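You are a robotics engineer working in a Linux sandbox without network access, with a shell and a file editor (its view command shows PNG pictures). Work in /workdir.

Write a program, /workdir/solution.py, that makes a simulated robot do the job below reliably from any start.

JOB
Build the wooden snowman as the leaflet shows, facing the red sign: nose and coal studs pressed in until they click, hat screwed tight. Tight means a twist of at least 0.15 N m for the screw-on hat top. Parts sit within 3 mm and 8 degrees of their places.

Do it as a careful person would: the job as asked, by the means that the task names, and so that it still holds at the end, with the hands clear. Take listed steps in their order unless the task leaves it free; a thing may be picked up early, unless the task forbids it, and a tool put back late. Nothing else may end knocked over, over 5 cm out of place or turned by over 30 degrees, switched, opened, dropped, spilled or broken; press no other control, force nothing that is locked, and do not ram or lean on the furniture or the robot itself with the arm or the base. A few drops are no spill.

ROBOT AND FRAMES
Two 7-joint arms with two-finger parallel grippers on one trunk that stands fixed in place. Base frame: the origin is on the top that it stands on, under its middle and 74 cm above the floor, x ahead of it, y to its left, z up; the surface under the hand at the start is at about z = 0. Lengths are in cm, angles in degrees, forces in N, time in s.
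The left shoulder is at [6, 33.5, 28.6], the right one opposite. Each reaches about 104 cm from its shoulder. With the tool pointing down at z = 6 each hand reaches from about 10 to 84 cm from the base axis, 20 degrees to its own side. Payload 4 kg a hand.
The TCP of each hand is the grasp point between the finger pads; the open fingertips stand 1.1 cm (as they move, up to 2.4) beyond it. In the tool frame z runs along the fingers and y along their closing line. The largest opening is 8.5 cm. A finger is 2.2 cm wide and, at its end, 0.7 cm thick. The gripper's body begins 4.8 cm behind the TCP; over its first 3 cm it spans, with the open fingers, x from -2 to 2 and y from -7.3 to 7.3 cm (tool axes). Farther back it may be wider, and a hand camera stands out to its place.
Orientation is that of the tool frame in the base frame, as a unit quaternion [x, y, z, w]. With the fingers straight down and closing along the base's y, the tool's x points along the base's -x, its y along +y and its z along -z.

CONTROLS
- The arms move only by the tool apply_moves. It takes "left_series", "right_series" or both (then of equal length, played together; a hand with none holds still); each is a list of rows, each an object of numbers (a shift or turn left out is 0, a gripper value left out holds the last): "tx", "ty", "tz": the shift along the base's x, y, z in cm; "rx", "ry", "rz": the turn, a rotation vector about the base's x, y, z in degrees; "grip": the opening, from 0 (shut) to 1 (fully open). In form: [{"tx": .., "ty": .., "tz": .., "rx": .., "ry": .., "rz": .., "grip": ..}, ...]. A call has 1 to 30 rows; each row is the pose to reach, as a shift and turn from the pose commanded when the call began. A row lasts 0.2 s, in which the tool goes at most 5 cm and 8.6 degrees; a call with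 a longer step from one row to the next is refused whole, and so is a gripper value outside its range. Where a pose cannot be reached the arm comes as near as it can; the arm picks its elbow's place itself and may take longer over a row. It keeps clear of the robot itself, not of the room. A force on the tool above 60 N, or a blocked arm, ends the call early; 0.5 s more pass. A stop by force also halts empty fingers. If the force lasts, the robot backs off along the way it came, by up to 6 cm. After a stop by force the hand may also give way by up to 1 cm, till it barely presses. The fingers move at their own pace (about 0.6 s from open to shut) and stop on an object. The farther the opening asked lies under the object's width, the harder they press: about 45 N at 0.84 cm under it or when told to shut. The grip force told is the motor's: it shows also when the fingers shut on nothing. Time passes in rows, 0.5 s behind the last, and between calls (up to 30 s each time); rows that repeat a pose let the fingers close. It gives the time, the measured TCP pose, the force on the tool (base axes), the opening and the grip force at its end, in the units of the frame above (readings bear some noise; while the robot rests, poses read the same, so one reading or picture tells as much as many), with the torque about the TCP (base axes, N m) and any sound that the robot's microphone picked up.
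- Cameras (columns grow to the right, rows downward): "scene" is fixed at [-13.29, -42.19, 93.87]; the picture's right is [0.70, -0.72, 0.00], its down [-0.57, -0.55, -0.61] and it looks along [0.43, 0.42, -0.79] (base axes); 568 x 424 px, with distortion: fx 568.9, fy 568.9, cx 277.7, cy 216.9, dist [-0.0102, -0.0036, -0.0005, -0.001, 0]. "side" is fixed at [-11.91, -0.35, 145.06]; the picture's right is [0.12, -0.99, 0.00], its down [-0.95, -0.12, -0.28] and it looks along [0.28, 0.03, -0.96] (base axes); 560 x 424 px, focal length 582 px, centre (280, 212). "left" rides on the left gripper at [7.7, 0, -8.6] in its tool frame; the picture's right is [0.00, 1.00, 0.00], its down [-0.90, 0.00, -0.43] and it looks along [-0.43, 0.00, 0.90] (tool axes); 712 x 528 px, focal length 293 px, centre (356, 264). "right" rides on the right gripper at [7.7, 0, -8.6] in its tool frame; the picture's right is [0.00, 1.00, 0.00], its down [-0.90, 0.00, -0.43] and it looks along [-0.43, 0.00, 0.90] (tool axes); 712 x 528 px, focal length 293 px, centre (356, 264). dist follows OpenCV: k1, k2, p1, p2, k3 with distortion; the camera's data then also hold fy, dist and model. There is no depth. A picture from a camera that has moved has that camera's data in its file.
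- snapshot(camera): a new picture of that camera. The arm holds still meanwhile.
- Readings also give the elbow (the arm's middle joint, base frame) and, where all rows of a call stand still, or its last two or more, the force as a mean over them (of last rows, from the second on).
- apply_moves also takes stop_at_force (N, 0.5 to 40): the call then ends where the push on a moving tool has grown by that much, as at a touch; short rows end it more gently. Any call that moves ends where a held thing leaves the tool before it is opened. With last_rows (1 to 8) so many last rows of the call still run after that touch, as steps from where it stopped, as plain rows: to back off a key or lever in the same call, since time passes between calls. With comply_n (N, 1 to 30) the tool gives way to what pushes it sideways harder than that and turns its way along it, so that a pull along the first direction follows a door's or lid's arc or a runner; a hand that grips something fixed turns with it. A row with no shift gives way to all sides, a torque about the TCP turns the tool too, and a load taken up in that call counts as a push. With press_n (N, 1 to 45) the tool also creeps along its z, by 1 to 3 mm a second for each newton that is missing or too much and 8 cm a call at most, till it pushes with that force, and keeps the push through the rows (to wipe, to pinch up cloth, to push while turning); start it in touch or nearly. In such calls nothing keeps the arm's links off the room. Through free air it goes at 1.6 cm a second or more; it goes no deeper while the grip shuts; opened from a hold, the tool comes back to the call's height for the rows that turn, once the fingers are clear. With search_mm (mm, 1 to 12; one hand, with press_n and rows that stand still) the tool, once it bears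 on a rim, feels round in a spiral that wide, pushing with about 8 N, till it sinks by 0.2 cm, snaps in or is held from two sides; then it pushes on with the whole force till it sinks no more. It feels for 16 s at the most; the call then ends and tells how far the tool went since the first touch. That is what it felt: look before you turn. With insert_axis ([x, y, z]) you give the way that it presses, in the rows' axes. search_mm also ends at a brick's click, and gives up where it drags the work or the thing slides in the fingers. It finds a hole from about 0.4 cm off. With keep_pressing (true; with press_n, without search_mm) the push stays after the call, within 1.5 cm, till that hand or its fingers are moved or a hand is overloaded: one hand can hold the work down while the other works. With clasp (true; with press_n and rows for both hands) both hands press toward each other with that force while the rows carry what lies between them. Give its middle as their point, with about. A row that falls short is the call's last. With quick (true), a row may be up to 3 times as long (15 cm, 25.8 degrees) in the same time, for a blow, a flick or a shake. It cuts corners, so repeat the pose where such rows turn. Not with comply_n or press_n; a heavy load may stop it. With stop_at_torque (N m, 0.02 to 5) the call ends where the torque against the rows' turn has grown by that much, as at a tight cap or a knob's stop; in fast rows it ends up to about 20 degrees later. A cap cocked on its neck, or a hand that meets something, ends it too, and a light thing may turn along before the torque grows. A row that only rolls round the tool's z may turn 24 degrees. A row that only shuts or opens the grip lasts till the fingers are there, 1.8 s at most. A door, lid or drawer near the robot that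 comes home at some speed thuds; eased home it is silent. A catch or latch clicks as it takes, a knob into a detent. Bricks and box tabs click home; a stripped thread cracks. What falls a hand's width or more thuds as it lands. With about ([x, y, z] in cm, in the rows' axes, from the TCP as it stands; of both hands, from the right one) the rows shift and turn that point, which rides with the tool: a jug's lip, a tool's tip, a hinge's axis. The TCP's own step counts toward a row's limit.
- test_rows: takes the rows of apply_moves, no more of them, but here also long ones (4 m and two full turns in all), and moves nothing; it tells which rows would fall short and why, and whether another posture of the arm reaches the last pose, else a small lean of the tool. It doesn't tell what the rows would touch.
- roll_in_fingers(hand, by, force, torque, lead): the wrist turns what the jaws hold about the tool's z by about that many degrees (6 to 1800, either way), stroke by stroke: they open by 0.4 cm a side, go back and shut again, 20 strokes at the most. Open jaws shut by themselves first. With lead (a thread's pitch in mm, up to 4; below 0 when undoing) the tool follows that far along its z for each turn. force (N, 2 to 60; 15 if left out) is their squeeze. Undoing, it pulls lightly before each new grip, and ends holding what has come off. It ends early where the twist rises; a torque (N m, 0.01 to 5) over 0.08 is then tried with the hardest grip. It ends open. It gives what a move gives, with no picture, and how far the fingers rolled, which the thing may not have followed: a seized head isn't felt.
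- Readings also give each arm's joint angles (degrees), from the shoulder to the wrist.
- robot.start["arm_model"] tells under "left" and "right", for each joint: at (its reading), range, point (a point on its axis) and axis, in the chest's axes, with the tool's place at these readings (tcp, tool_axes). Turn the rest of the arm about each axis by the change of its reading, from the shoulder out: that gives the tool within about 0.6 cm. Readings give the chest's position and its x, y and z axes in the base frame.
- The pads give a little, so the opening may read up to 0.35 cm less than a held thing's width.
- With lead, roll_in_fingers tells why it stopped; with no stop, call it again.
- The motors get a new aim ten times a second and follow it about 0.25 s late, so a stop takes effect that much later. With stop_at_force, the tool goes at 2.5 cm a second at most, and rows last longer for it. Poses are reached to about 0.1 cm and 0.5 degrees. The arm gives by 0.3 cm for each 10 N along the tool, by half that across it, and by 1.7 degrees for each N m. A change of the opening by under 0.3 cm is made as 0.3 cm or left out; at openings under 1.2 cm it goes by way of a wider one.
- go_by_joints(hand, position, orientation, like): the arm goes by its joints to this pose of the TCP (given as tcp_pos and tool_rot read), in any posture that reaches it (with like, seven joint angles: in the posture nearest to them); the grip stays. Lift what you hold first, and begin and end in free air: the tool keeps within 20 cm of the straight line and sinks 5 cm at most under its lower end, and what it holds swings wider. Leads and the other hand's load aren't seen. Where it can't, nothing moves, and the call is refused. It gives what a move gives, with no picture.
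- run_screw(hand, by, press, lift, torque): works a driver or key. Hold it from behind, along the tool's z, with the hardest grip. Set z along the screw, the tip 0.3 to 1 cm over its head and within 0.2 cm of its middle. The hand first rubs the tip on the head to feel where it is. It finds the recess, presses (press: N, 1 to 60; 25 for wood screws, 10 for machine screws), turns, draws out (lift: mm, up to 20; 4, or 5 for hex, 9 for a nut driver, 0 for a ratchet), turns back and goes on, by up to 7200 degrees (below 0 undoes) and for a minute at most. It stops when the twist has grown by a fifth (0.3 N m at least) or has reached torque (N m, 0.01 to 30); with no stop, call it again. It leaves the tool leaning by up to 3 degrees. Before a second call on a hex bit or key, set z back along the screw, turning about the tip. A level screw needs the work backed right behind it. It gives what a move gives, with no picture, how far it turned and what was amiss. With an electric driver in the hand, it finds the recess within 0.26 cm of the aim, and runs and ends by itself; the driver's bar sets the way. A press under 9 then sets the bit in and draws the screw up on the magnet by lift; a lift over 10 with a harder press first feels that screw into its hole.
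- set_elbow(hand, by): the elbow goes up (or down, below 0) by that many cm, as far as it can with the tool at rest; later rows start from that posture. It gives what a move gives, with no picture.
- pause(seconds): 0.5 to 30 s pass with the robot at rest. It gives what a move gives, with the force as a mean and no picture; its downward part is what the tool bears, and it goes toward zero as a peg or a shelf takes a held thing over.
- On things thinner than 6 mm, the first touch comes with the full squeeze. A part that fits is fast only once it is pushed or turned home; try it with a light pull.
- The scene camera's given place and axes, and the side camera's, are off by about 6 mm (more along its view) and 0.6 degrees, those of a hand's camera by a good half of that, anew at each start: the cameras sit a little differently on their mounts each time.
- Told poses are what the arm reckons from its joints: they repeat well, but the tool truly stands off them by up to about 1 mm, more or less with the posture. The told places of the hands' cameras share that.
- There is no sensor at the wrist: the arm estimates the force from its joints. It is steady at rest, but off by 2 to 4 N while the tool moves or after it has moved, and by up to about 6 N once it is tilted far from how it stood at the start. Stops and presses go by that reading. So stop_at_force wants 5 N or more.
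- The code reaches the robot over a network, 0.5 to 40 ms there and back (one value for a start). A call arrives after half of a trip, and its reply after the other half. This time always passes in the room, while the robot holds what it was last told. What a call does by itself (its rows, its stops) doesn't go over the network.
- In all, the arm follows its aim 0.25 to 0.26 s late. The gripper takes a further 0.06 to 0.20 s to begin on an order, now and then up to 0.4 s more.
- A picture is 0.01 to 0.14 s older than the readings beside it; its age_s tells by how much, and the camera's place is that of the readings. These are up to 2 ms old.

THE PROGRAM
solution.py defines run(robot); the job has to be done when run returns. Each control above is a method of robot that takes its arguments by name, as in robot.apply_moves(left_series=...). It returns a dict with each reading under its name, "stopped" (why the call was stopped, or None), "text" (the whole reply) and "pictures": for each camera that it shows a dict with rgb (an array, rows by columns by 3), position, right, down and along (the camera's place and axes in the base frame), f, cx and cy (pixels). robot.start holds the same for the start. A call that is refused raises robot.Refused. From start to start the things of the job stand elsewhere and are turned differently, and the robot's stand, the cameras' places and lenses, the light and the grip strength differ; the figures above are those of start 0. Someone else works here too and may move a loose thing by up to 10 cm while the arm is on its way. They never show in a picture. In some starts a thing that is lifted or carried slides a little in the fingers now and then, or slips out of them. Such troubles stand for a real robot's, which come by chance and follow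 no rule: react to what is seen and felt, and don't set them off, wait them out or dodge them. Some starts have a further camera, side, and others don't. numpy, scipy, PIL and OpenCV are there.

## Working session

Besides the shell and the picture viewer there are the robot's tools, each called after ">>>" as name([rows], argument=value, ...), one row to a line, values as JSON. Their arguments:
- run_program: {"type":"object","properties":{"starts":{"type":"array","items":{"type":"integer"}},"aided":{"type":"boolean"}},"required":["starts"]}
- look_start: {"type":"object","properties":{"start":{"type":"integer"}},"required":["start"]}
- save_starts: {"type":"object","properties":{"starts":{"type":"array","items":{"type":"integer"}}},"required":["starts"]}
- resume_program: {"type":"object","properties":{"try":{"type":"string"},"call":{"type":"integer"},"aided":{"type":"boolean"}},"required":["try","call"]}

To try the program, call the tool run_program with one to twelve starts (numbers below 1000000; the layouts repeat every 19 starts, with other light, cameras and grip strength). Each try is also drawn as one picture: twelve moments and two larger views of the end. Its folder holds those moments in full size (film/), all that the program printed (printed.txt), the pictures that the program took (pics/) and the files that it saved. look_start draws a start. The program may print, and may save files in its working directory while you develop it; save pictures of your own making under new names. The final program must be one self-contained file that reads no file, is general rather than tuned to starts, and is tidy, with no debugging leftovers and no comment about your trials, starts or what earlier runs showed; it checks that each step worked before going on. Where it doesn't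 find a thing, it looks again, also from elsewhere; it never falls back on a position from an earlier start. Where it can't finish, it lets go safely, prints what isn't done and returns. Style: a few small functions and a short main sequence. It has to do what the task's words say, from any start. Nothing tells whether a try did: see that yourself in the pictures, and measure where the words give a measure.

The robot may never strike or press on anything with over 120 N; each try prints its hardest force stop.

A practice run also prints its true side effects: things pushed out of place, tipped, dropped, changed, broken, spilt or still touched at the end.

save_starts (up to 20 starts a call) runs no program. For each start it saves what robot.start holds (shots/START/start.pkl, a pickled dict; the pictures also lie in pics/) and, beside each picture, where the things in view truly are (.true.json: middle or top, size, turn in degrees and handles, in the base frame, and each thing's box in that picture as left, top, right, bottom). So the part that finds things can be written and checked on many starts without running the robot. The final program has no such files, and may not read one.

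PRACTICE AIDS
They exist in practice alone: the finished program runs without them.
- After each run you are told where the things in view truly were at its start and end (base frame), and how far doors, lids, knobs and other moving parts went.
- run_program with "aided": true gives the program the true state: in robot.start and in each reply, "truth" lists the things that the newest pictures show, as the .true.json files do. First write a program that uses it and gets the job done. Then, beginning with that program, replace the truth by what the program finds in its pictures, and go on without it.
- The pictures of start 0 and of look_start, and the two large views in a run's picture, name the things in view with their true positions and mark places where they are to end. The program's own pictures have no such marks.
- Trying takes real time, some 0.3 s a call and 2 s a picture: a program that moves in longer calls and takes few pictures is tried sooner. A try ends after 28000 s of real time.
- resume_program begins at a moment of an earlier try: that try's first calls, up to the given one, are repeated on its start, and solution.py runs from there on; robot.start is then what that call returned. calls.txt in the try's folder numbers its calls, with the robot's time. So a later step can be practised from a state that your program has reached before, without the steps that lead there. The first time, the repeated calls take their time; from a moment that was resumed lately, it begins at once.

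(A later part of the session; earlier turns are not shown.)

```bash
cd /workdir; ls; wc -l src/*; cat dev/build.sh; cat src/a_geom.py src/b_robot.py src/c_kit.py
```

```text
dev
pics
runs
shots
solution.py
src
start0
   84 src/a_geom.py
  146 src/b_robot.py
  117 src/c_kit.py
   86 src/d_arm.py
   61 src/e_cell.py
  212 src/f_1look.py
  161 src/f_2find.py
  219 src/f_3eyes.py
  260 src/g_plan.py
  434 src/h_job.py
 1780 total
#!/bin/bash
# build.sh dev|final
cd /workdir
python - "$1" <<'PY'
import glob,sys
s='\n\n'.join(open(f).read().strip('\n')+'\n' for f in sorted(glob.glob('src/[a-z]_*.py')))
if sys.argv[1]=='dev': s+=open('dev/log.py').read()
else: s=''.join(l for l in s.splitlines(True) if '# DEBUG' not in l)
compile(s,'solution.py','exec'); open('solution.py','w').write(s); print(len(s.splitlines()),'lines')
PY
"""Builds the wooden snowman of the leaflet, one part at a time, by the two hand cameras.

Lengths are in cm and angles in degrees; a pose is a 4 x 4 matrix in the base frame.
Every part has its own z along its axis, and the stand and the balls face along their x.
"""
from collections import Counter, namedtuple
from functools import partial
from itertools import product

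import cv2
import numpy as np
from numpy.linalg import inv, norm
from scipy.spatial.transform import Rotation


class Trouble(Exception):
    """A step did not go as it should."""


# ---------------------------------------------------------------- poses

X, Y, Z = np.eye(3)
SAME = np.eye(4)


def unit(v):
    return np.asarray(v, float) / (norm(v, axis=-1, keepdims=True) + 1e-12)


def pose_of(place, axes):
    pose = np.zeros(np.broadcast_shapes(np.shape(place)[:-1], np.shape(axes)[:-2]) + (4, 4))
    pose[..., :3, :3], pose[..., :3, 3], pose[..., 3, 3] = axes, place, 1
    return pose


def shift(*v):
    return pose_of(v[0] if len(v) == 1 else v, np.eye(3))


def turn(axis, degrees):
    vector = np.multiply.outer(np.asarray(degrees, float), axis)
    axes = Rotation.from_rotvec(vector.reshape(-1, 3), degrees=True).as_matrix()
    return pose_of(np.zeros(3), axes.reshape(vector.shape + (3,)))


def apply(pose, points):
    return np.asarray(points) @ pose[:3, :3].T + pose[:3, 3]


def carried(poses, points):
    return points @ poses[:, :3, :3].swapaxes(1, 2) + poses[:, None, :3, 3]


def rotation_vector(pose):
    return Rotation.from_matrix(pose[..., :3, :3]).as_rotvec(degrees=True)


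def heading(v):
    return np.degrees(np.arctan2(v[1], v[0]))


def angle(a, b):
    return np.degrees(np.arccos(np.clip(unit(a) @ unit(b), -1, 1)))


def differ(a, b, cm, degrees):
    return norm(a[:3, 3] - b[:3, 3]) > cm or norm(rotation_vector(a @ inv(b))) > degrees


def lean(yaw, tilt):
    """The tool pointing down, then tilted; a positive tilt lowers its camera."""
    return turn(Z, yaw) @ turn(Y, 180 - np.asarray(tilt))


def chain(a, b, radius, gap=None):
    """Spheres (x, y, z, radius) along a line."""
    count = int(norm(np.subtract(b, a)) / (gap or radius)) + 2
    return np.c_[np.linspace(a, b, count), np.full(count, radius)]


def placed(pose, spheres):
    return np.c_[apply(pose, spheres[:, :3]), spheres[:, 3]]


# ---------------------------------------------------------------- the robot's build

SIDE = dict(left=1, right=-1)
UPPER_ARM, FOREARM, HAND = 42.1, 31.4, 31.0
JOINT_LIMITS = np.array([125, 100, 175, 145, 175, 117, 175])
JOINT_EFFORT = np.array([1.5, 1.5, 1, 1, 1.2, 1.5, 0.5])
OPEN, PAD = 8.5, 1.1
CAMERA, SIGHT = np.array([7.685, 0, -8.607]), unit([-0.2, 0, 1])
TRUNK = np.vstack(
    [[[0, 0, 1.5, 5.6], [0, 0, 6, 4.8]], chain([-0.5, 0, 10], [-18, 0, 83], 2.3)]
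    + [chain([-11, y, 9.4], [6.3, y, 9.4], 1.2) for y in (-1.6, 0, 1.6)]
    + [chain([6, y, 0], [6, y, 28.6], 5.1, 3) for y in (-33, 33)])
HAND_BODY = np.array([[0, 0, -1, 3.7], [0, 3.5, -6, 4], [0, -3.5, -6, 4], [6, 0, -12, 5]], float)


def shoulder(hand):
    return np.array([6, 33 * SIDE[hand], 28.6])


def fingertip(width):
    """How far the fingertips stand beyond the TCP at this opening."""
    return np.sqrt(5.715 ** 2 - (width / 2 - 0.49) ** 2) - 3.25


def hand_boxes(width):
    """Rounded boxes (middle, half size, radius) in the tool frame, the four of the fingertips first."""
    tip, half = fingertip(width), width / 2
    out = max(6.2, half + 3.1)
    link = (half + 3.1 + out) / 4
    finger = [(0, half + .38, tip - 1.9, PAD, .38, 1.9, 0), (0, half + 1.05, tip - 2.2, 1, .35, 1.6, 0),
              (0, half + 1.7, tip - 4.35, 1.7, 1.4, .95, 0),
              (0, link + half / 2 + .15, tip - 5.9, 2, link - half / 2 - .15, .9, 0)]
    body = [(0, 0, -7.2, 2, out, 2.4, 0), (0, 0, -18, 0, 0, 7, 3.9), (8.1, 0, -9.6, .6, .4, .6, 1.1),
            (5.4, 0, -11, 1.5, 0, .4, .5), (5.8, 0, -14.6, 1.2, 3.5, .5, 1.2),
            (-4.2, 0, -9.85, 1.1, 1.6, 1.85, 0), (0, 0, -HAND, 0, 0, 0, 6)]
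    return np.array([(x, side * y, *rest) for x, y, *rest in finger for side in (1, -1)] + body, float)


def hand_gaps(tools, width, spheres):
    """For each tool pose and box: the room to the spheres, and the height over the table."""
    boxes, axes, place = hand_boxes(width), tools[:, :3, :3], tools[:, :3, 3]
    height = axes[:, 2] @ boxes[:, :3].T + place[:, 2:] - abs(axes[:, 2]) @ boxes[:, 3:6].T - boxes[:, 6]
    local = (spheres[:, :3] - place[:, None]) @ axes
    near = (abs(local - [2, 0, -17]) - spheres[:, 3:] < [11.5, 10.5, 23]).all(-1)
    tool, sphere = np.nonzero(near)
    outside = np.maximum(abs(local[near][:, None] - boxes[:, :3]) - boxes[:, 3:6], 0)
    room = np.full(height.shape, 3.0)
    np.minimum.at(room, tool, norm(outside, axis=-1) - spheres[sphere, 3:] - boxes[:, 6])
    return room, height


def link_gap(a, b, spheres):
    """The room between each line from a to b and the spheres."""
    line, offset = (b - a)[..., None, :], spheres[:, :3] - a[..., None, :]
    along = np.clip((offset * line).sum(-1) / (line * line).sum(-1), 0, 1)
    return (norm(offset - along[..., None] * line, axis=-1) - spheres[:, 3]).min(-1)


def arm_gap(hand, tools, elbow, wrist, spheres):
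    """The room that the upper arm and the forearm have, also from the hand."""
    top = np.broadcast_to(shoulder(hand), elbow.shape)
    spheres = spheres[(spheres[:, 2] + spheres[:, 3] > 9) & (norm(spheres[:, :2] - shoulder(hand)[:2], axis=1) > 1)]
    spheres = spheres[np.unique(spheres[:, :3] // 2, axis=0, return_index=True)[1]]
    gaps = [link_gap(top, elbow, spheres) - 6.5, link_gap(elbow, wrist, spheres) - 6, elbow[..., 2] - 12]
    for x, z, radius in ((0, -3, 6), (5, -12, 6)):
        offset = tools[..., :3, :] @ [x, 0, z, 1] - top
        along = np.clip((offset * (elbow - top)).sum(-1, keepdims=True) / UPPER_ARM ** 2, 0, 1)
        gaps.append(norm(offset - along * (elbow - top), axis=-1) - radius - 5)
    return np.min(gaps, axis=0)


def euler_zyz(axes, flip):
    sign = np.where(flip, -1.0, 1.0)
    return np.degrees(np.stack([np.arctan2(sign * axes[..., 1, 2], sign * axes[..., 0, 2]),
                                sign * np.arccos(np.clip(axes[..., 2, 2], -1, 1)),
                                np.arctan2(sign * axes[..., 2, 1], -sign * axes[..., 2, 0])], -1))


def joint_signs(hand):
    return np.array([-1, 0, 1, 0, 1, 0, 1]) * SIDE[hand] + [0, 1, 0, 1, 0, 1, 0]


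def posture(hand, tools, swivel, flip):
    """Joint angles, elbow and wrist for tool poses, the elbow swung that far from its highest place."""
    axes = tools[..., :3, :3]
    wrist = tools[..., :3, 3] - HAND * axes[..., 2]
    reach = norm(wrist - shoulder(hand), axis=-1, keepdims=True)
    out = (wrist - shoulder(hand)) / reach
    cosine = np.clip((UPPER_ARM ** 2 + reach ** 2 - FOREARM ** 2) / (2 * UPPER_ARM * reach), -1, .9999)
    up, swivel = unit(Z - out[..., 2:] * out), np.radians(swivel)
    upper = cosine * out + np.sqrt(1 - cosine ** 2) * (np.cos(swivel) * up + np.sin(swivel) * np.cross(out, up))
    elbow = shoulder(hand) + UPPER_ARM * upper
    fore = unit(wrist - elbow)
    hinge = unit(np.cross(upper, fore))
    first = np.stack([np.cross(hinge, upper), hinge, upper], -1)
    second = np.stack([np.cross(hinge, fore), hinge, fore], -2)
    bend = np.degrees(np.arccos(np.clip((upper * fore).sum(-1, keepdims=True), -1, 1)))
    joints = [euler_zyz(first, first[..., 2, 0] > 0), bend, euler_zyz(second @ axes * [-1, -1, 1], flip)]
    return np.concatenate(joints, -1) * joint_signs(hand), elbow, wrist


def forward(hand, joints):
    """Tool pose, elbow and wrist at these joint angles."""
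    q = np.moveaxis(joints * joint_signs(hand), -1, 0)
    elbow = shift(shoulder(hand)) @ turn(Z, q[0]) @ turn(Y, q[1]) @ turn(Z, q[2]) @ shift(0, 0, UPPER_ARM)
    wrist = elbow @ turn(Y, q[3]) @ shift(0, 0, FOREARM)
    tool = wrist @ turn(Z, q[4]) @ turn(Y, q[5]) @ turn(Z, q[6] + 180) @ shift(0, 0, HAND)
    return tool, elbow[..., :3, 3], wrist[..., :3, 3]


def joint_margin(joints):
    """About how many degrees a posture is from a joint's end or a stretched elbow."""
    return np.minimum(((JOINT_LIMITS - abs(joints)) * [2, 1, 9, 2.5, 1, 1.5, 1]).min(-1), joints[..., 3] - 22)


def best_postures(hand, paths, spheres, near):
    """For each path of tool poses: its best posture's merit (below 0: none) and first joint angles."""
    merit, start = np.full(len(paths), -1.0), np.zeros((len(paths), 7))
    for swivel in (0, -15, 15, -30, 30, -45, 45, -60, 60):
        room = None
        for flip in (False, True):
            joints, elbow, wrist = posture(hand, paths, swivel, flip)
            margin = np.minimum(joint_margin(joints), 2 * (abs(joints[..., 5]) - 8)).min(1)
            margin = np.minimum(margin, 90 - abs(np.diff(joints[..., 4:], axis=1)).max((1, 2)))
            effort = 0.1 * abs(swivel) + 0.02 * abs(joints[:, 0] - near) @ JOINT_EFFORT
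            if not ((margin > 5) & (1 - effort / 50 > merit)).any():
                continue
            room = arm_gap(hand, paths, elbow, wrist, spheres).min(1) if room is None else room
            margin = np.minimum(margin, 6 * room)
            value = np.where(margin > 5, np.maximum(np.minimum(margin, 25) / 25 - effort / 50, 0.01), -1)
            better = value > merit
            merit[better], start[better] = value[better], joints[better, 0]
    return merit, start


def nearest_posture(hand, tool, near):
    """The joint angles for a tool pose that are most like the given ones; None if it is out of reach."""
    swivels = np.arange(-100, 101, 5.0)[:, None]
    tools = np.broadcast_to(tool, (len(swivels), 4, 4))
    joints = np.vstack([posture(hand, tools, swivels, flip)[0] for flip in (False, True)])
    twin = joints * [1, -1, 1, 1, 1, 1, 1] - np.sign(joints) * [180, 0, 180, 0, 0, 0, 0]
    joints = np.vstack([joints, twin])
    joints = joints[joint_margin(joints) > -5]
    return joints[np.argmin((joints - near) ** 2 @ JOINT_EFFORT)] if len(joints) else None


# ---------------------------------------------------------------- the kit

DISC, ROD, PLATE = 7.08, 18.6, 1.8
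PITCH, TIGHT = 1.4, 0.22
BALLS = dict(big=(2.87, 5.4), middle=(2.48, 4.5), head=(2.08, 3.7))


def ball_profile(radius, height):
    z = radius * np.sin(np.linspace(-1, 1, 17) * np.arcsin(height / 2 / radius))
    return np.c_[z + height / 2, np.sqrt(radius ** 2 - z ** 2)].ravel()


def socket(ball, yaw=0, up=0):
    """A place on a ball's skin, its z pointing out."""
    radius, height = BALLS[ball]
    return shift(0, 0, height / 2) @ turn(Z, yaw) @ turn(Y, 90 - up) @ shift(0, 0, radius)


# The convex pieces of each part: a colour, then height and radius in turn.
PROFILES = dict(
    stand=[('wood', 0, DISC, 1.6, DISC, PLATE, 6.9), ('steel', PLATE, .4, ROD - .15, .38, ROD, .25)],
    scarf=[('red', 0, 1.5, .2, 1.78, .45, 1.85, .7, 1.78, .9, 1.5)],
    brim=[('black', 0, 2.25, .4, 2.25), ('red', .4, 1.26, 1.1, 1.28)],
    hat=[('black', 0, 1.28, 2.4, 1.41)],
    stud=[('wood', 0, .3, 1, .3), ('black', 1, .7, 1.8, .7, 2, .5)],
    nose=[('wood', 0, .3, 1.1, .3), ('orange', 1.1, .62, 1.9, .62, 3.6, .1)],
    tree=[('brown', 0, .3, 2, .3), ('fir', 2, 1.58, 3.4, .8), ('fir', 3.4, 1.15, 4.9, .5), ('fir', 4.9, .8, 7.1, .02)],
    twig=[('brown', 0, .3, 3.9, .3), ('white', 3.9, .58, 4.4, .58), ('fir', 4.4, .55, 4.7, .7, 5.6, .7, 6.1, .2)],
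    broom=[('wood', 0, .3, 5.3, .3), ('straw', 5.3, .35, 7, .72, 8.8, .87)],
    **{name: [('white', *ball_profile(*size))] for name, size in BALLS.items()})

# Where a part can be gripped, and at what tilts of the tool from its axis, the better ones first.
Hold = namedtuple('Hold', 'height width depth tilts ledge', defaults=[0])
STEEP = (0, -20, 20, -35, 35, -50, 50, -65, 65)
FLAT = (-80, 80, -100, 100, -120, 120, -140, 140)
HOLDS = dict(
    stand=[Hold(16.5, .8, 1, STEEP[:5])],
    big=[Hold(2.7, 5.7, 1.3, (42, -57, 50, -65, 35, 60, 0) + FLAT)],
    middle=[Hold(2.25, 4.9, 1.3, (42, -57, 50, -65, 35, -48, 60, 0) + FLAT)],
    head=[Hold(1.85, 4.1, 1.2, STEEP + FLAT)],
    scarf=[Hold(.45, 3.75, .35, STEEP + FLAT + (180,))],
    brim=[Hold(.85, 2.55, .35, STEEP, ledge=.37), Hold(.2, 4.5, .5, STEEP + FLAT)],
    hat=[Hold(1.6, 2.8, 1, (0,)), Hold(1.2, 2.8, .8, STEEP[1:] + FLAT)],
    stud=[Hold(2.3, 1.4, .6, (-90, 90)), Hold(1.5, 1.4, .5, (-60, 60, -35, 35, -120, 120, -140, 140))],
    nose=[Hold(2.35, 1.25, .5, (-104, 104)), Hold(1.5, 1.25, .5, (-80, 80, -130, 130, -60, 60))],
    tree=[Hold(2.1, 3.1, .5, STEEP + FLAT[:4])],
    twig=[Hold(5.2, 1.4, .7, STEEP + FLAT[:4])],
    broom=[Hold(7.8, 1.65, .9, STEEP + FLAT[:4])])

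# How far from upright the parts rest on the table, the better way first.
RESTS = dict(stand=(0,), big=(0, 90), middle=(0, 90), head=(0, 90), scarf=(0,), brim=(0, 50), hat=(0, 90),
             stud=(90,), nose=(104,), tree=(0, 108), twig=(85,), broom=(86,))
# How far from upright they may come to lie when they have fallen.
FALLS = dict(scarf=(0, 60), brim=(0, 50, 140, 180), hat=(0, 90), stud=(90, 115, 180), nose=(104, 75, 0), tree=(0, 55, 108),
             twig=(0, 85), broom=(0, 86))

# The leaflet's steps in their order: what each part goes on, where, and how far it slides to get there.
Seat = namedtuple('Seat', 'base pose depth')
SEATS = {name: Seat('stand', shift(0, 0, z), ROD - z)
         for name, z in dict(big=PLATE, middle=7.2, scarf=11.7, head=12.6, brim=16.3, hat=17.4).items()}
ON_ROD, ON_BOARD = tuple(SEATS), ('twig', 'broom')
SEATS.update(
    stud1=Seat('big', socket('big') @ shift(0, 0, -.95), .95),
    stud2=Seat('middle', socket('middle') @ shift(0, 0, -.95), .95),
    nose=Seat('head', socket('head') @ shift(0, 0, -1.05), 1.05),
    broom=Seat('stand', shift(1.5, 5, .4), 1.4),
    tree=Seat('stand', shift(-.6, -5, .6), 1.2),
    twig1=Seat('middle', socket('middle', 90, 35) @ shift(0, 0, -1.4), 1.4),
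    twig2=Seat('middle', socket('middle', -90, 35) @ shift(0, 0, -1.4), 1.4))
PUSH_FITS = ('stud1', 'stud2', 'nose')
FASTENED = ('hat', *PUSH_FITS)


def kind(name):
    return name.rstrip('12')


def length(name):
    return PROFILES[kind(name)][-1][-2]


def ring(radius, z, count):
    around = np.linspace(0, 2 * np.pi, count, endpoint=False)
    return np.c_[radius * np.cos(around), radius * np.sin(around), np.full(count, z)]


def filling(profile):
    """Spheres that about fill a turned piece."""
    heights, radii = np.reshape(profile, (-1, 2)).T
    size = min(radii.max(), np.ptp(heights) / 2, .9)
    spheres = []
    for z in np.linspace(heights[0] + size, heights[-1] - size, int(np.ptp(heights) / size - .5)):
        radius = np.interp(z, heights, radii)
        spheres.append([0, 0, z, min(radius, 1.1 * size)])
        for r in np.arange(radius - size, .1, -1.4 * size):
            spheres += [[*point, 1.1 * size] for point in ring(r, z, int(5 * r / size) + 4)]
    return np.array(spheres)


def slab(pose, length, width, radius):
    reach = length / 2 - radius, width / 2 - radius
    rows = np.linspace(-reach[1], reach[1], int(width / radius / 1.5) + 1)
    return placed(pose, np.vstack([chain([-reach[0], y, 0], [reach[0], y, 0], 1.1 * radius, 1.5 * radius) for y in rows]))


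LEAFLET = turn(X, 63) @ shift(0, 14.85, 0)
BODIES = {name: np.vstack([filling(piece[1:]) for piece in pieces]) for name, pieces in PROFILES.items()}
BODIES.update({name: np.array([[0, 0, height / 2, radius]]) for name, (radius, height) in BALLS.items()})
BODIES.update(board=slab(shift(0, 0, .9), 21.2, 10.6, .9),
              leaflet=np.vstack([slab(LEAFLET @ shift(0, 0, -1.2), 43.5, 31, 1.5), chain([-16, 13, 5], [16, 13, 5], 6)]))


def lowest(name, pose):
    """The height of a part's lowest point."""
    heights, radii = np.concatenate([piece[1:] for piece in PROFILES.get(kind(name), [(0, 0, 0)])]).reshape(-1, 2).T
    return pose[..., 2, 3] + (heights * pose[..., 2, 2:3] - radii * norm(pose[..., :2, 2:3], axis=-2)).min(-1)
```

```bash
cd /workdir; cat src/d_arm.py src/e_cell.py
```

```text
# ---------------------------------------------------------------- one arm

class Arm:
    """Moves one arm from the pose that it reads, and raises Trouble where a move goes wrong."""

    def __init__(self, cell, hand):
        self.cell, self.robot, self.hand = cell, cell.robot, hand
        self.held_width = self.way_out = self.base = None
        self.course, self.attempts = [], 0
        self.bias = self.local = SAME
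        self.miss = np.zeros(3)
        self.note(self.robot.start)

    @property
    def pose(self):
        return self.bias @ self.reading @ self.local

    def note(self, reply):
        def get(reading):
            return np.array(reply[f'{self.hand}_{reading}'])
        self.reply = reply
        self.reading = pose_of(get('tcp_pos'), Rotation.from_quat(get('tool_rot')).as_matrix())
        self.joints, self.width = get('joint angles'), float(get('gripper_width'))

    def read(self, reply):
        """Notes the readings of both arms, and whether a hand has lost its load."""
        for arm in self.cell.arms:
            arm.note(reply)
        for arm in self.cell.arms:
            if arm.held_width is not None and arm.width < 0.6 * arm.held_width:
                arm.held_width = None
                raise Trouble('the part slipped out of the fingers')

    def rows(self, rows, **options):
        self.read(self.robot.apply_moves(**{f'{self.hand}_series': rows}, **options))

    def move(self, pose, speed=15, touch=None):
        """Goes straight to a pose, in cm a second. With touch (N) it tells whether it got there untouched.

        Rows count from the last order, so most of what the arm missed that by is not made up for again.
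        """
        change = np.r_[pose[:3, 3] - self.pose[:3, 3] + 0.7 * self.miss, rotation_vector(pose @ inv(self.pose))]
        count = min(int(max(norm(change[:3]) / (0.2 * speed), norm(change[3:]) / 6)) + 1, 29)
        keys = 'tx', 'ty', 'tz', 'rx', 'ry', 'rz'
        rows = [dict(zip(keys, (change * min(i / count, 1)).tolist())) for i in range(1, count + 2)]
        self.miss = np.zeros(3)
        self.rows(rows, **({'stop_at_force': touch} if touch else {}))
        if touch and self.reply['stopped']:
            return False
        self.check(pose)
        self.miss = np.clip(self.pose[:3, 3] - pose[:3, 3], -0.12, 0.12)
        return True

    def step(self, way, **options):
        return self.move(shift(way) @ self.pose, **options)

    def hop(self, pose, joints):
        """Goes to a pose by the joints, to keep the posture that was planned."""
        quaternion, self.miss = Rotation.from_matrix(pose[:3, :3]).as_quat(), np.zeros(3)
        try:
            self.read(self.robot.go_by_joints(hand=self.hand, position=pose[:3, 3].tolist(),
                                              orientation=quaternion.tolist(), like=joints.tolist()))
            self.check(pose)
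        except self.robot.Refused:
            self.move(pose)

    def check(self, pose):
        if self.reply['stopped']:
            raise Trouble(f'the {self.hand} arm was stopped: {self.reply["stopped"]}')
        if differ(self.pose, pose, 1.2, 5):
            raise Trouble(f'the {self.hand} arm fell short')

    def fingers(self, width):
        self.held_width = None
        if abs(min(width, OPEN) - self.width) > 0.25:
            self.rows([{'grip': min(width / OPEN, 1)}] * 2)

    def press(self, way, force, **options):
        self.rows([{}] * 3, press_n=force, insert_axis=unit(way).tolist(), **options)

    def roll(self, degrees, torque):
        """Screws what lies between the fingers in, and tells whether the twist rose to that torque."""
        self.held_width = None
        self.read(self.robot.roll_in_fingers(hand=self.hand, by=degrees, force=15, torque=torque, lead=PITCH))
        return 'torque asked' in (self.reply['stopped'] or '')

# ---------------------------------------------------------------- what is where

UNSEEN = np.vstack([slab(shift(30, 0, 7), 60, 120, 12), chain([66, -40, 14], [66, 60, 14], 14, 8)])


class Thing:
    """Something on the table (base None), in a hand or on another part."""

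    def __init__(self, name, base, local):
        self.name, self.base, self.local = name, base, local

    @property
    def pose(self):
        return self.local if self.base is None else self.base.pose @ self.local

    def body(self):
        return placed(self.pose, BODIES[kind(self.name)])

    def offset(self):
        """Its pose against that which the leaflet asks for."""
        return inv(SEATS[self.name].pose) @ self.local

    def rides_on(self, other):
        return self.base is other or isinstance(self.base, Thing) and self.base.rides_on(other)


class Cell:
    """The arms, the things that have been found, and how far the job has got."""

    def __init__(self, robot):
        self.robot = robot
        self.arms = [Arm(self, hand) for hand in SIDE]
        self.things, self.ghosts, self.clutter, self.site = {}, {}, UNSEEN, None
        self.fastened, self.inspected, self.setbacks = set(), False, Counter()
        self.chance, self.daring = np.random.default_rng(0), 0

    def other(self, arm):
        return self.arms[arm is self.arms[0]]

    def load(self, arm):
        return next((thing for thing in self.things.values() if thing.base is arm), None)

    def is_busy(self, arm):
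        return arm.way_out is not None or self.load(arm) is not None

    def is_seated(self, name):
        return name in self.things and isinstance(self.things[name].base, Thing)

    def seat(self, name):
        return self.things[SEATS[name].base].pose @ SEATS[name].pose

    def obstacles(self, arm, skip=(), planning=False):
        """Spheres that an arm has to keep clear of. Plans count on the other arm being parked unless it is busy."""
        other = self.other(arm)
        postures = [other.joints, *other.course] if self.is_busy(other) or not planning else [parking(other)[1]]
        spheres = [thing.body() for name, thing in self.things.items() if name not in skip and not thing.rides_on(arm)]
        for tool, elbow, wrist in zip(*forward(other.hand, np.array(postures))):
            spheres += [chain(shoulder(other.hand), elbow, 6.5, 4), chain(elbow, wrist, 6, 4),
                        chain(wrist, apply(tool, [0, 0, -12]), 6, 4), placed(tool, HAND_BODY)]
        return np.vstack([TRUNK, self.clutter, *self.ghosts.values(), *spheres])
```

```bash
cd /workdir; cat src/g_plan.py
```

```text
# ---------------------------------------------------------------- planning moves

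Way = namedtuple('Way', 'value arm index path joints')
ROLLS = turn(Z, np.arange(0, 360, 7.5))
VIEWS = np.concatenate([ROLLS[::2] @ lean(0, tilt) for tilt in range(-90, 60, 15)])
HOVER, LIFT = 8.0, 3.5
SPARE, LOOSE = 1.4, 0.8


def parking(arm):
    pose = shift(10, 62 * SIDE[arm.hand], 38) @ lean(-90 * SIDE[arm.hand], 0)
    return pose, posture(arm.hand, pose, 0, False)[0]


def is_parked(arm):
    return norm(arm.pose[:3, 3] - parking(arm)[0][:3, 3]) < 2


def approach(tools, way):
    """Straight paths that end at these tool poses and begin that far away."""
    shares = np.linspace(1, 0, min(int(norm(way, axis=-1).max() / 1.2), 8) + 2)
    return shift(shares[:, None] * np.reshape(way, (-1, 1, 3))) @ tools[:, None]


def rate(cell, arm, paths, widths, skip=()):
    """For each path of tool poses: how roomy and easy it is (up to 1; below 0: impossible), and its first posture."""
    spheres = cell.obstacles(arm, skip, planning=True)
    near = spheres[norm(spheres[:, :3] - paths[:, -1, :3, 3].mean(0), axis=1) - spheres[:, 3] < 55]
    merit, joints = np.ones(len(paths)), np.zeros((len(paths), 7))
    for tools in paths.swapaxes(0, 1)[::-1]:
        for width in widths:
            able = merit > 0
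            room, height = hand_gaps(tools[able], width, near)
            tips, rest = room[:, :4].min(1), np.minimum(room, height)[:, 4:].min(1)
            clear = (tips > 0.08) & (rest > 0.25) & (height.min(1) > 0.08)
            value = 0.4 * np.minimum(tips / 0.8, 1) + 0.6 * np.minimum(rest / 1.8, 1)
            merit[able] = np.minimum(merit[able], np.where(clear, value, -1))
    able = merit > 0
    if able.any():
        few = np.unique(np.linspace(0, paths.shape[1] - 1, 4).round().astype(int))
        ease, joints[able] = best_postures(arm.hand, paths[able][:, few], spheres, arm.joints)
        merit[able] = np.where(ease > 0, (merit[able] + ease) / 2, -1)
    return merit, joints


def crossing(cell, arm, tools):
    """The cost of reaching across the table, and past the other arm while that is at work."""
    wrists, other = tools[:, :3] @ [0, 0, -HAND, 1], cell.other(arm)
    cost = 0.005 * np.maximum(-SIDE[arm.hand] * heading((wrists - shoulder(arm.hand)).T) - 45, 0)
    past = SIDE[arm.hand] * (apply(other.pose, -HAND * Z)[1] - wrists[:, 1]) + 25
    return cost + 0.025 * np.maximum(past, 0) * cell.is_busy(other)


def pick_best(cell, arm, paths, merit, joints, costs):
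    value = merit - costs - crossing(cell, arm, paths[:, -1]) - 0.07 * is_parked(arm)
    value = value + cell.chance.normal(0, 0.015 + cell.daring, len(merit))
    index = np.argmax(np.where(merit > 0, value, -np.inf))
    return [Way(value[index], arm, index, paths[index], joints[index])] if merit[index] > 0 else []


def best_of(ways):
    return max(ways, key=lambda way: way.value, default=None)


def best_way(cell, paths, widths, skip=(), costs=0, arms=None):
    """The best arm and path among these; None if none is possible."""
    return best_of([way for arm in arms or cell.arms
                    for way in pick_best(cell, arm, paths, *rate(cell, arm, paths, widths, skip), costs)])


def grips(name, pose, hold, tilt):
    """Tool poses in a part's frame, all round its axis; the first comes from above, its fingertips off the ground."""
    yaw = heading(-pose[2, :2] * np.sign(tilt + 0.1))
    tool = pose @ shift(0, 0, hold.height) @ lean(yaw, tilt)
    spare, side, down = tool[2, 3] - lowest(name, pose) - hold.ledge - 0.13, abs(tool[2, 0]), -tool[2, 2]
    if down < 0.3:
        return None
    edge = PAD if side < 0.05 else np.clip((spare - hold.depth * down) / side, min(spare / (side + down), PAD), PAD)
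    depth = min(hold.depth, (spare - edge * side) / down)
    if min(edge, depth) < 0.18:
        return None
    return ROLLS @ inv(pose) @ tool @ shift(np.sign(tool[2, 0]) * (PAD - edge), 0, depth - fingertip(hold.width))


def lift_of(part):
    """The way that a part is lifted: out of its hole, or straight up."""
    return LIFT * (Z if part.base is None else part.pose[:3, 2])


def plan_transfer(cell, name, goal, way, any_roll, holds):
    """How to take a part so that it can be brought to a goal from that way off: the way to it, the grip, the hold."""
    pose, lift, best, cost = cell.things[name].pose, lift_of(cell.things[name]), None, 0
    for hold, tilt in [(hold, tilt) for hold in holds for tilt in hold.tilts]:
        around = grips(name, pose, hold, tilt)
        if around is None or best and best[0].value > 0.9 - cost:
            continue
        level = abs((pose @ around)[:, 2, 1]) < 0.15
        tools, widths = pose @ around[level], (hold.width, min(hold.width + SPARE, OPEN))
        paths = np.concatenate([approach(tools, -HOVER * tools[:, :3, 2]), approach(tools, lift)[:, ::-1]], 1)
        for arm in cell.arms if level.any() else ():
            merit, joints = rate(cell, arm, paths, widths, [name])
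            if merit.max() > 0:
                ends = rate(cell, arm, approach(goal @ around, way), (hold.width, hold.width + LOOSE), [name])[0]
                ends = np.where(ends > 0, np.maximum(ends - crossing(cell, arm, goal @ around), 0.01), -1)
                merit = np.minimum(merit, ends.max() if any_roll else ends[level])
            for found in pick_best(cell, arm, paths, merit, joints, cost):
                if best is None or found.value > best[0].value:
                    best = found, around[level][found.index], hold
        cost += 0.08 * (best is not None)
    return best


def clearance(cell, arm, spheres, postures):
    """The room that the arm, the hand and its load have in each posture, and where TCP and wrist are."""
    tools, elbow, wrist = forward(arm.hand, postures)
    room, load = np.minimum(*hand_gaps(tools, arm.width, spheres)).min(1), cell.load(arm)
    room = np.minimum(room, arm_gap(arm.hand, tools, elbow, wrist, spheres) + 1)
    if load:
        body = placed(load.local, BODIES[kind(load.name)])
        centres = carried(tools, body[:, :3])
        room = np.minimum(room, (centres[..., 2] - body[:, 3]).min(1))
        for i, part in enumerate(centres):
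            near = spheres[norm(spheres[:, :3] - part[0], axis=1) - spheres[:, 3] < 20]
            gaps = norm(part[:, None] - near[:, :3], axis=-1) - near[:, 3] - body[:, 3:]
            room[i] = gaps.min(initial=room[i])
    return room, np.c_[tools[:, :3, 3], wrist / 3]


def between(corners, degrees):
    legs = [np.linspace(a, b, int((abs(b - a) * JOINT_EFFORT).max() / degrees) + 2)[1:]
            for a, b in zip(corners, corners[1:]) if abs(b - a).max() > 0.5]
    return np.vstack([corners[:1]] + legs)


def displaced(hand, joints, way, back=0):
    """The posture with the tool shifted and drawn back, as far as the arm gets."""
    for share in (1, 0.7, 0.4):
        pose = shift(share * way) @ forward(hand, joints)[0] @ shift(0, 0, -share * back)
        found = nearest_posture(hand, pose, joints) if norm(way) + back else None
        if found is not None and joint_margin(found) > 0:
            return found
    return joints


def arches(cell, arm, ends):
    """Ever higher ways between two postures; with a load, side steps are tried before more height."""
    places = forward(arm.hand, ends)[0][:, :3, 3]
    for height, attempt in product(range(3, 39, 5), range(8 if cell.load(arm) else 2)):
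        tops = [displaced(arm.hand, end, max(height - place[2], 0) * Z, cell.chance.uniform(0, 6) * (attempt > 0))
                for end, place in zip(ends, places)]
        middle = np.mean(tops, axis=0)
        aside = forward(arm.hand, np.array(tops))[0][:, :3, 3].mean(0) + cell.chance.normal(0, [11, 11, 2])
        middle = displaced(arm.hand, middle, (aside - forward(arm.hand, middle)[0][:3, 3]) * (attempt > 0))
        yield [ends[0], tops[0], middle, tops[1], ends[1]]


def grown_way(cell, arm, ends, is_free):
    """A way between two postures, by growing a tree of free moves from either end till they meet."""
    trees = [[ends[0]]], [[ends[1]]]
    for attempt in range(400):
        order = trees[::1 if attempt % 2 else -1]
        target = order[0][cell.chance.integers(len(order[0]))][-1] + cell.chance.normal(0, 6, 7)
        target = displaced(arm.hand, target, cell.chance.normal(0, 10, 3) + 4 * Z, cell.chance.uniform(0, 8))
        tips = []
        for tree in order:
            branch = min(tree, key=lambda branch: abs(branch[-1] - target) @ JOINT_EFFORT)
            line = between([branch[-1], target], 2.5)
            reached = np.cumprod(is_free(line)).sum()
            tips.append(branch + [line[max(reached - 1, 0)]])
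            tree += tips[-1:] * int(reached > 2)
            met, target = reached == len(line), tips[-1][-1]
        if met:
            first, last = tips[::1 if attempt % 2 else -1]
            return first + last[-2::-1]
    raise Trouble(f'there is no free way for the {arm.hand} arm')


def route(cell, arm, joints):
    """Postures that lead to these joint angles clear of everything; near both ends the room may be less."""
    start, spheres = nearest_posture(arm.hand, arm.pose, arm.joints), cell.obstacles(arm)
    ends = np.array([arm.joints if start is None else start, joints])
    rooms, places = clearance(cell, arm, spheres, ends)

    def is_free(postures, wanted=1.2):
        room, where = clearance(cell, arm, spheres, postures)
        needed = np.minimum((rooms + 0.1 * norm(where[:, None] - places, axis=-1)).min(1) - 0.2, wanted)
        return (room > needed) & (joint_margin(postures) > min(joint_margin(ends[0]), -4) - 1)

    for corners in arches(cell, arm, ends):
        if is_free(between(corners, 2.5), 1.8).all():
            return corners
    log('   tree search')  # DEBUG
    corners, short = grown_way(cell, arm, ends, is_free), []
    while corners:
        farthest = next((i for i in range(len(corners) - 1, 1, -1) if is_free(between(corners[:i + 1:i], 2.5)).all()), 1)
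        short, corners = short + corners[:1], corners[farthest:]
    return short


def drive(cell, arm, corners):
    """Follows a route in hops, short ones with a load."""
    for joints in between(corners, 20 if cell.load(arm) else 55)[1:]:
        arm.hop(forward(arm.hand, joints)[0], joints)


def park(cell, arm):
    """Takes an arm out of the way; if the other one bars its way, that one goes first."""
    if is_parked(arm):
        return
    try:
        corners = route(cell, arm, parking(arm)[1])
    except Trouble:
        drive(cell, cell.other(arm), route(cell, cell.other(arm), parking(cell.other(arm))[1]))
        corners = route(cell, arm, parking(arm)[1])
    drive(cell, arm, corners)


def reach(cell, way, width, purpose):
    """Brings an arm to the start of a way, the other one parked, and notes where it will go and how it gets out."""
    if way is None:
        raise Trouble(f'there is no way {purpose}')
    arm, empty = way.arm, cell.load(way.arm) is None
    if not cell.is_busy(cell.other(arm)):
        park(cell, cell.other(arm))
    if empty:
        arm.fingers(min(width, arm.width))
    drive(cell, arm, route(cell, arm, way.joints))
    if norm(arm.pose[:3, 3] - way.path[0, :3, 3]) > 0.5:
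        arm.move(way.path[0])
    if empty:
        arm.fingers(width)
    ahead = [nearest_posture(arm.hand, tool, arm.joints) for tool in way.path[[len(way.path) // 2, -1]]]
    arm.way_out, arm.course = (way.path[0, :3, 3], width), [joints for joints in ahead if joints is not None]
    return arm


def back_out(cell, arm):
    """Opens a hand that carries nothing, and withdraws the way that it came."""
    way_out, arm.way_out, arm.course = arm.way_out, None, []
    if way_out:
        place, width = way_out
        if cell.load(arm) is None:
            arm.fingers(max(width, arm.width))
        if norm(place - arm.pose[:3, 3]) > 0.5:
            arm.step(place - arm.pose[:3, 3], speed=8)


def view(cell, point, directions, distance, arms=None):
    """Brings a free hand to where its camera sees a point from about one of these directions; returns its arm."""
    arms, backs = arms or [arm for arm in cell.arms if not cell.is_busy(arm)], -VIEWS[:, :3, :3] @ SIGHT
    off = np.arccos(np.clip((backs @ unit(np.reshape(directions, (-1, 3))).T).max(1), -1, 1))
    spheres = cell.obstacles(arms[0], planning=True)
    spheres = spheres[norm(spheres[:, :3] - point, axis=1) - spheres[:, 3] < distance]
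    hidden = sum((norm(point + far * backs[:, None] - spheres[:, :3], axis=-1) < spheres[:, 3]).any(1)
                 for far in np.geomspace(3.5, distance, 9))
    tools = shift(point) @ VIEWS @ shift(-CAMERA - distance * SIGHT)
    way = best_way(cell, approach(tools, Z / 2), [2, OPEN], costs=1.1 * off ** 2 + 0.2 * hidden, arms=arms)
    arm = reach(cell, way, way and way.arm.width, 'to look there')
    arm.way_out, arm.course = None, []
    return arm
```

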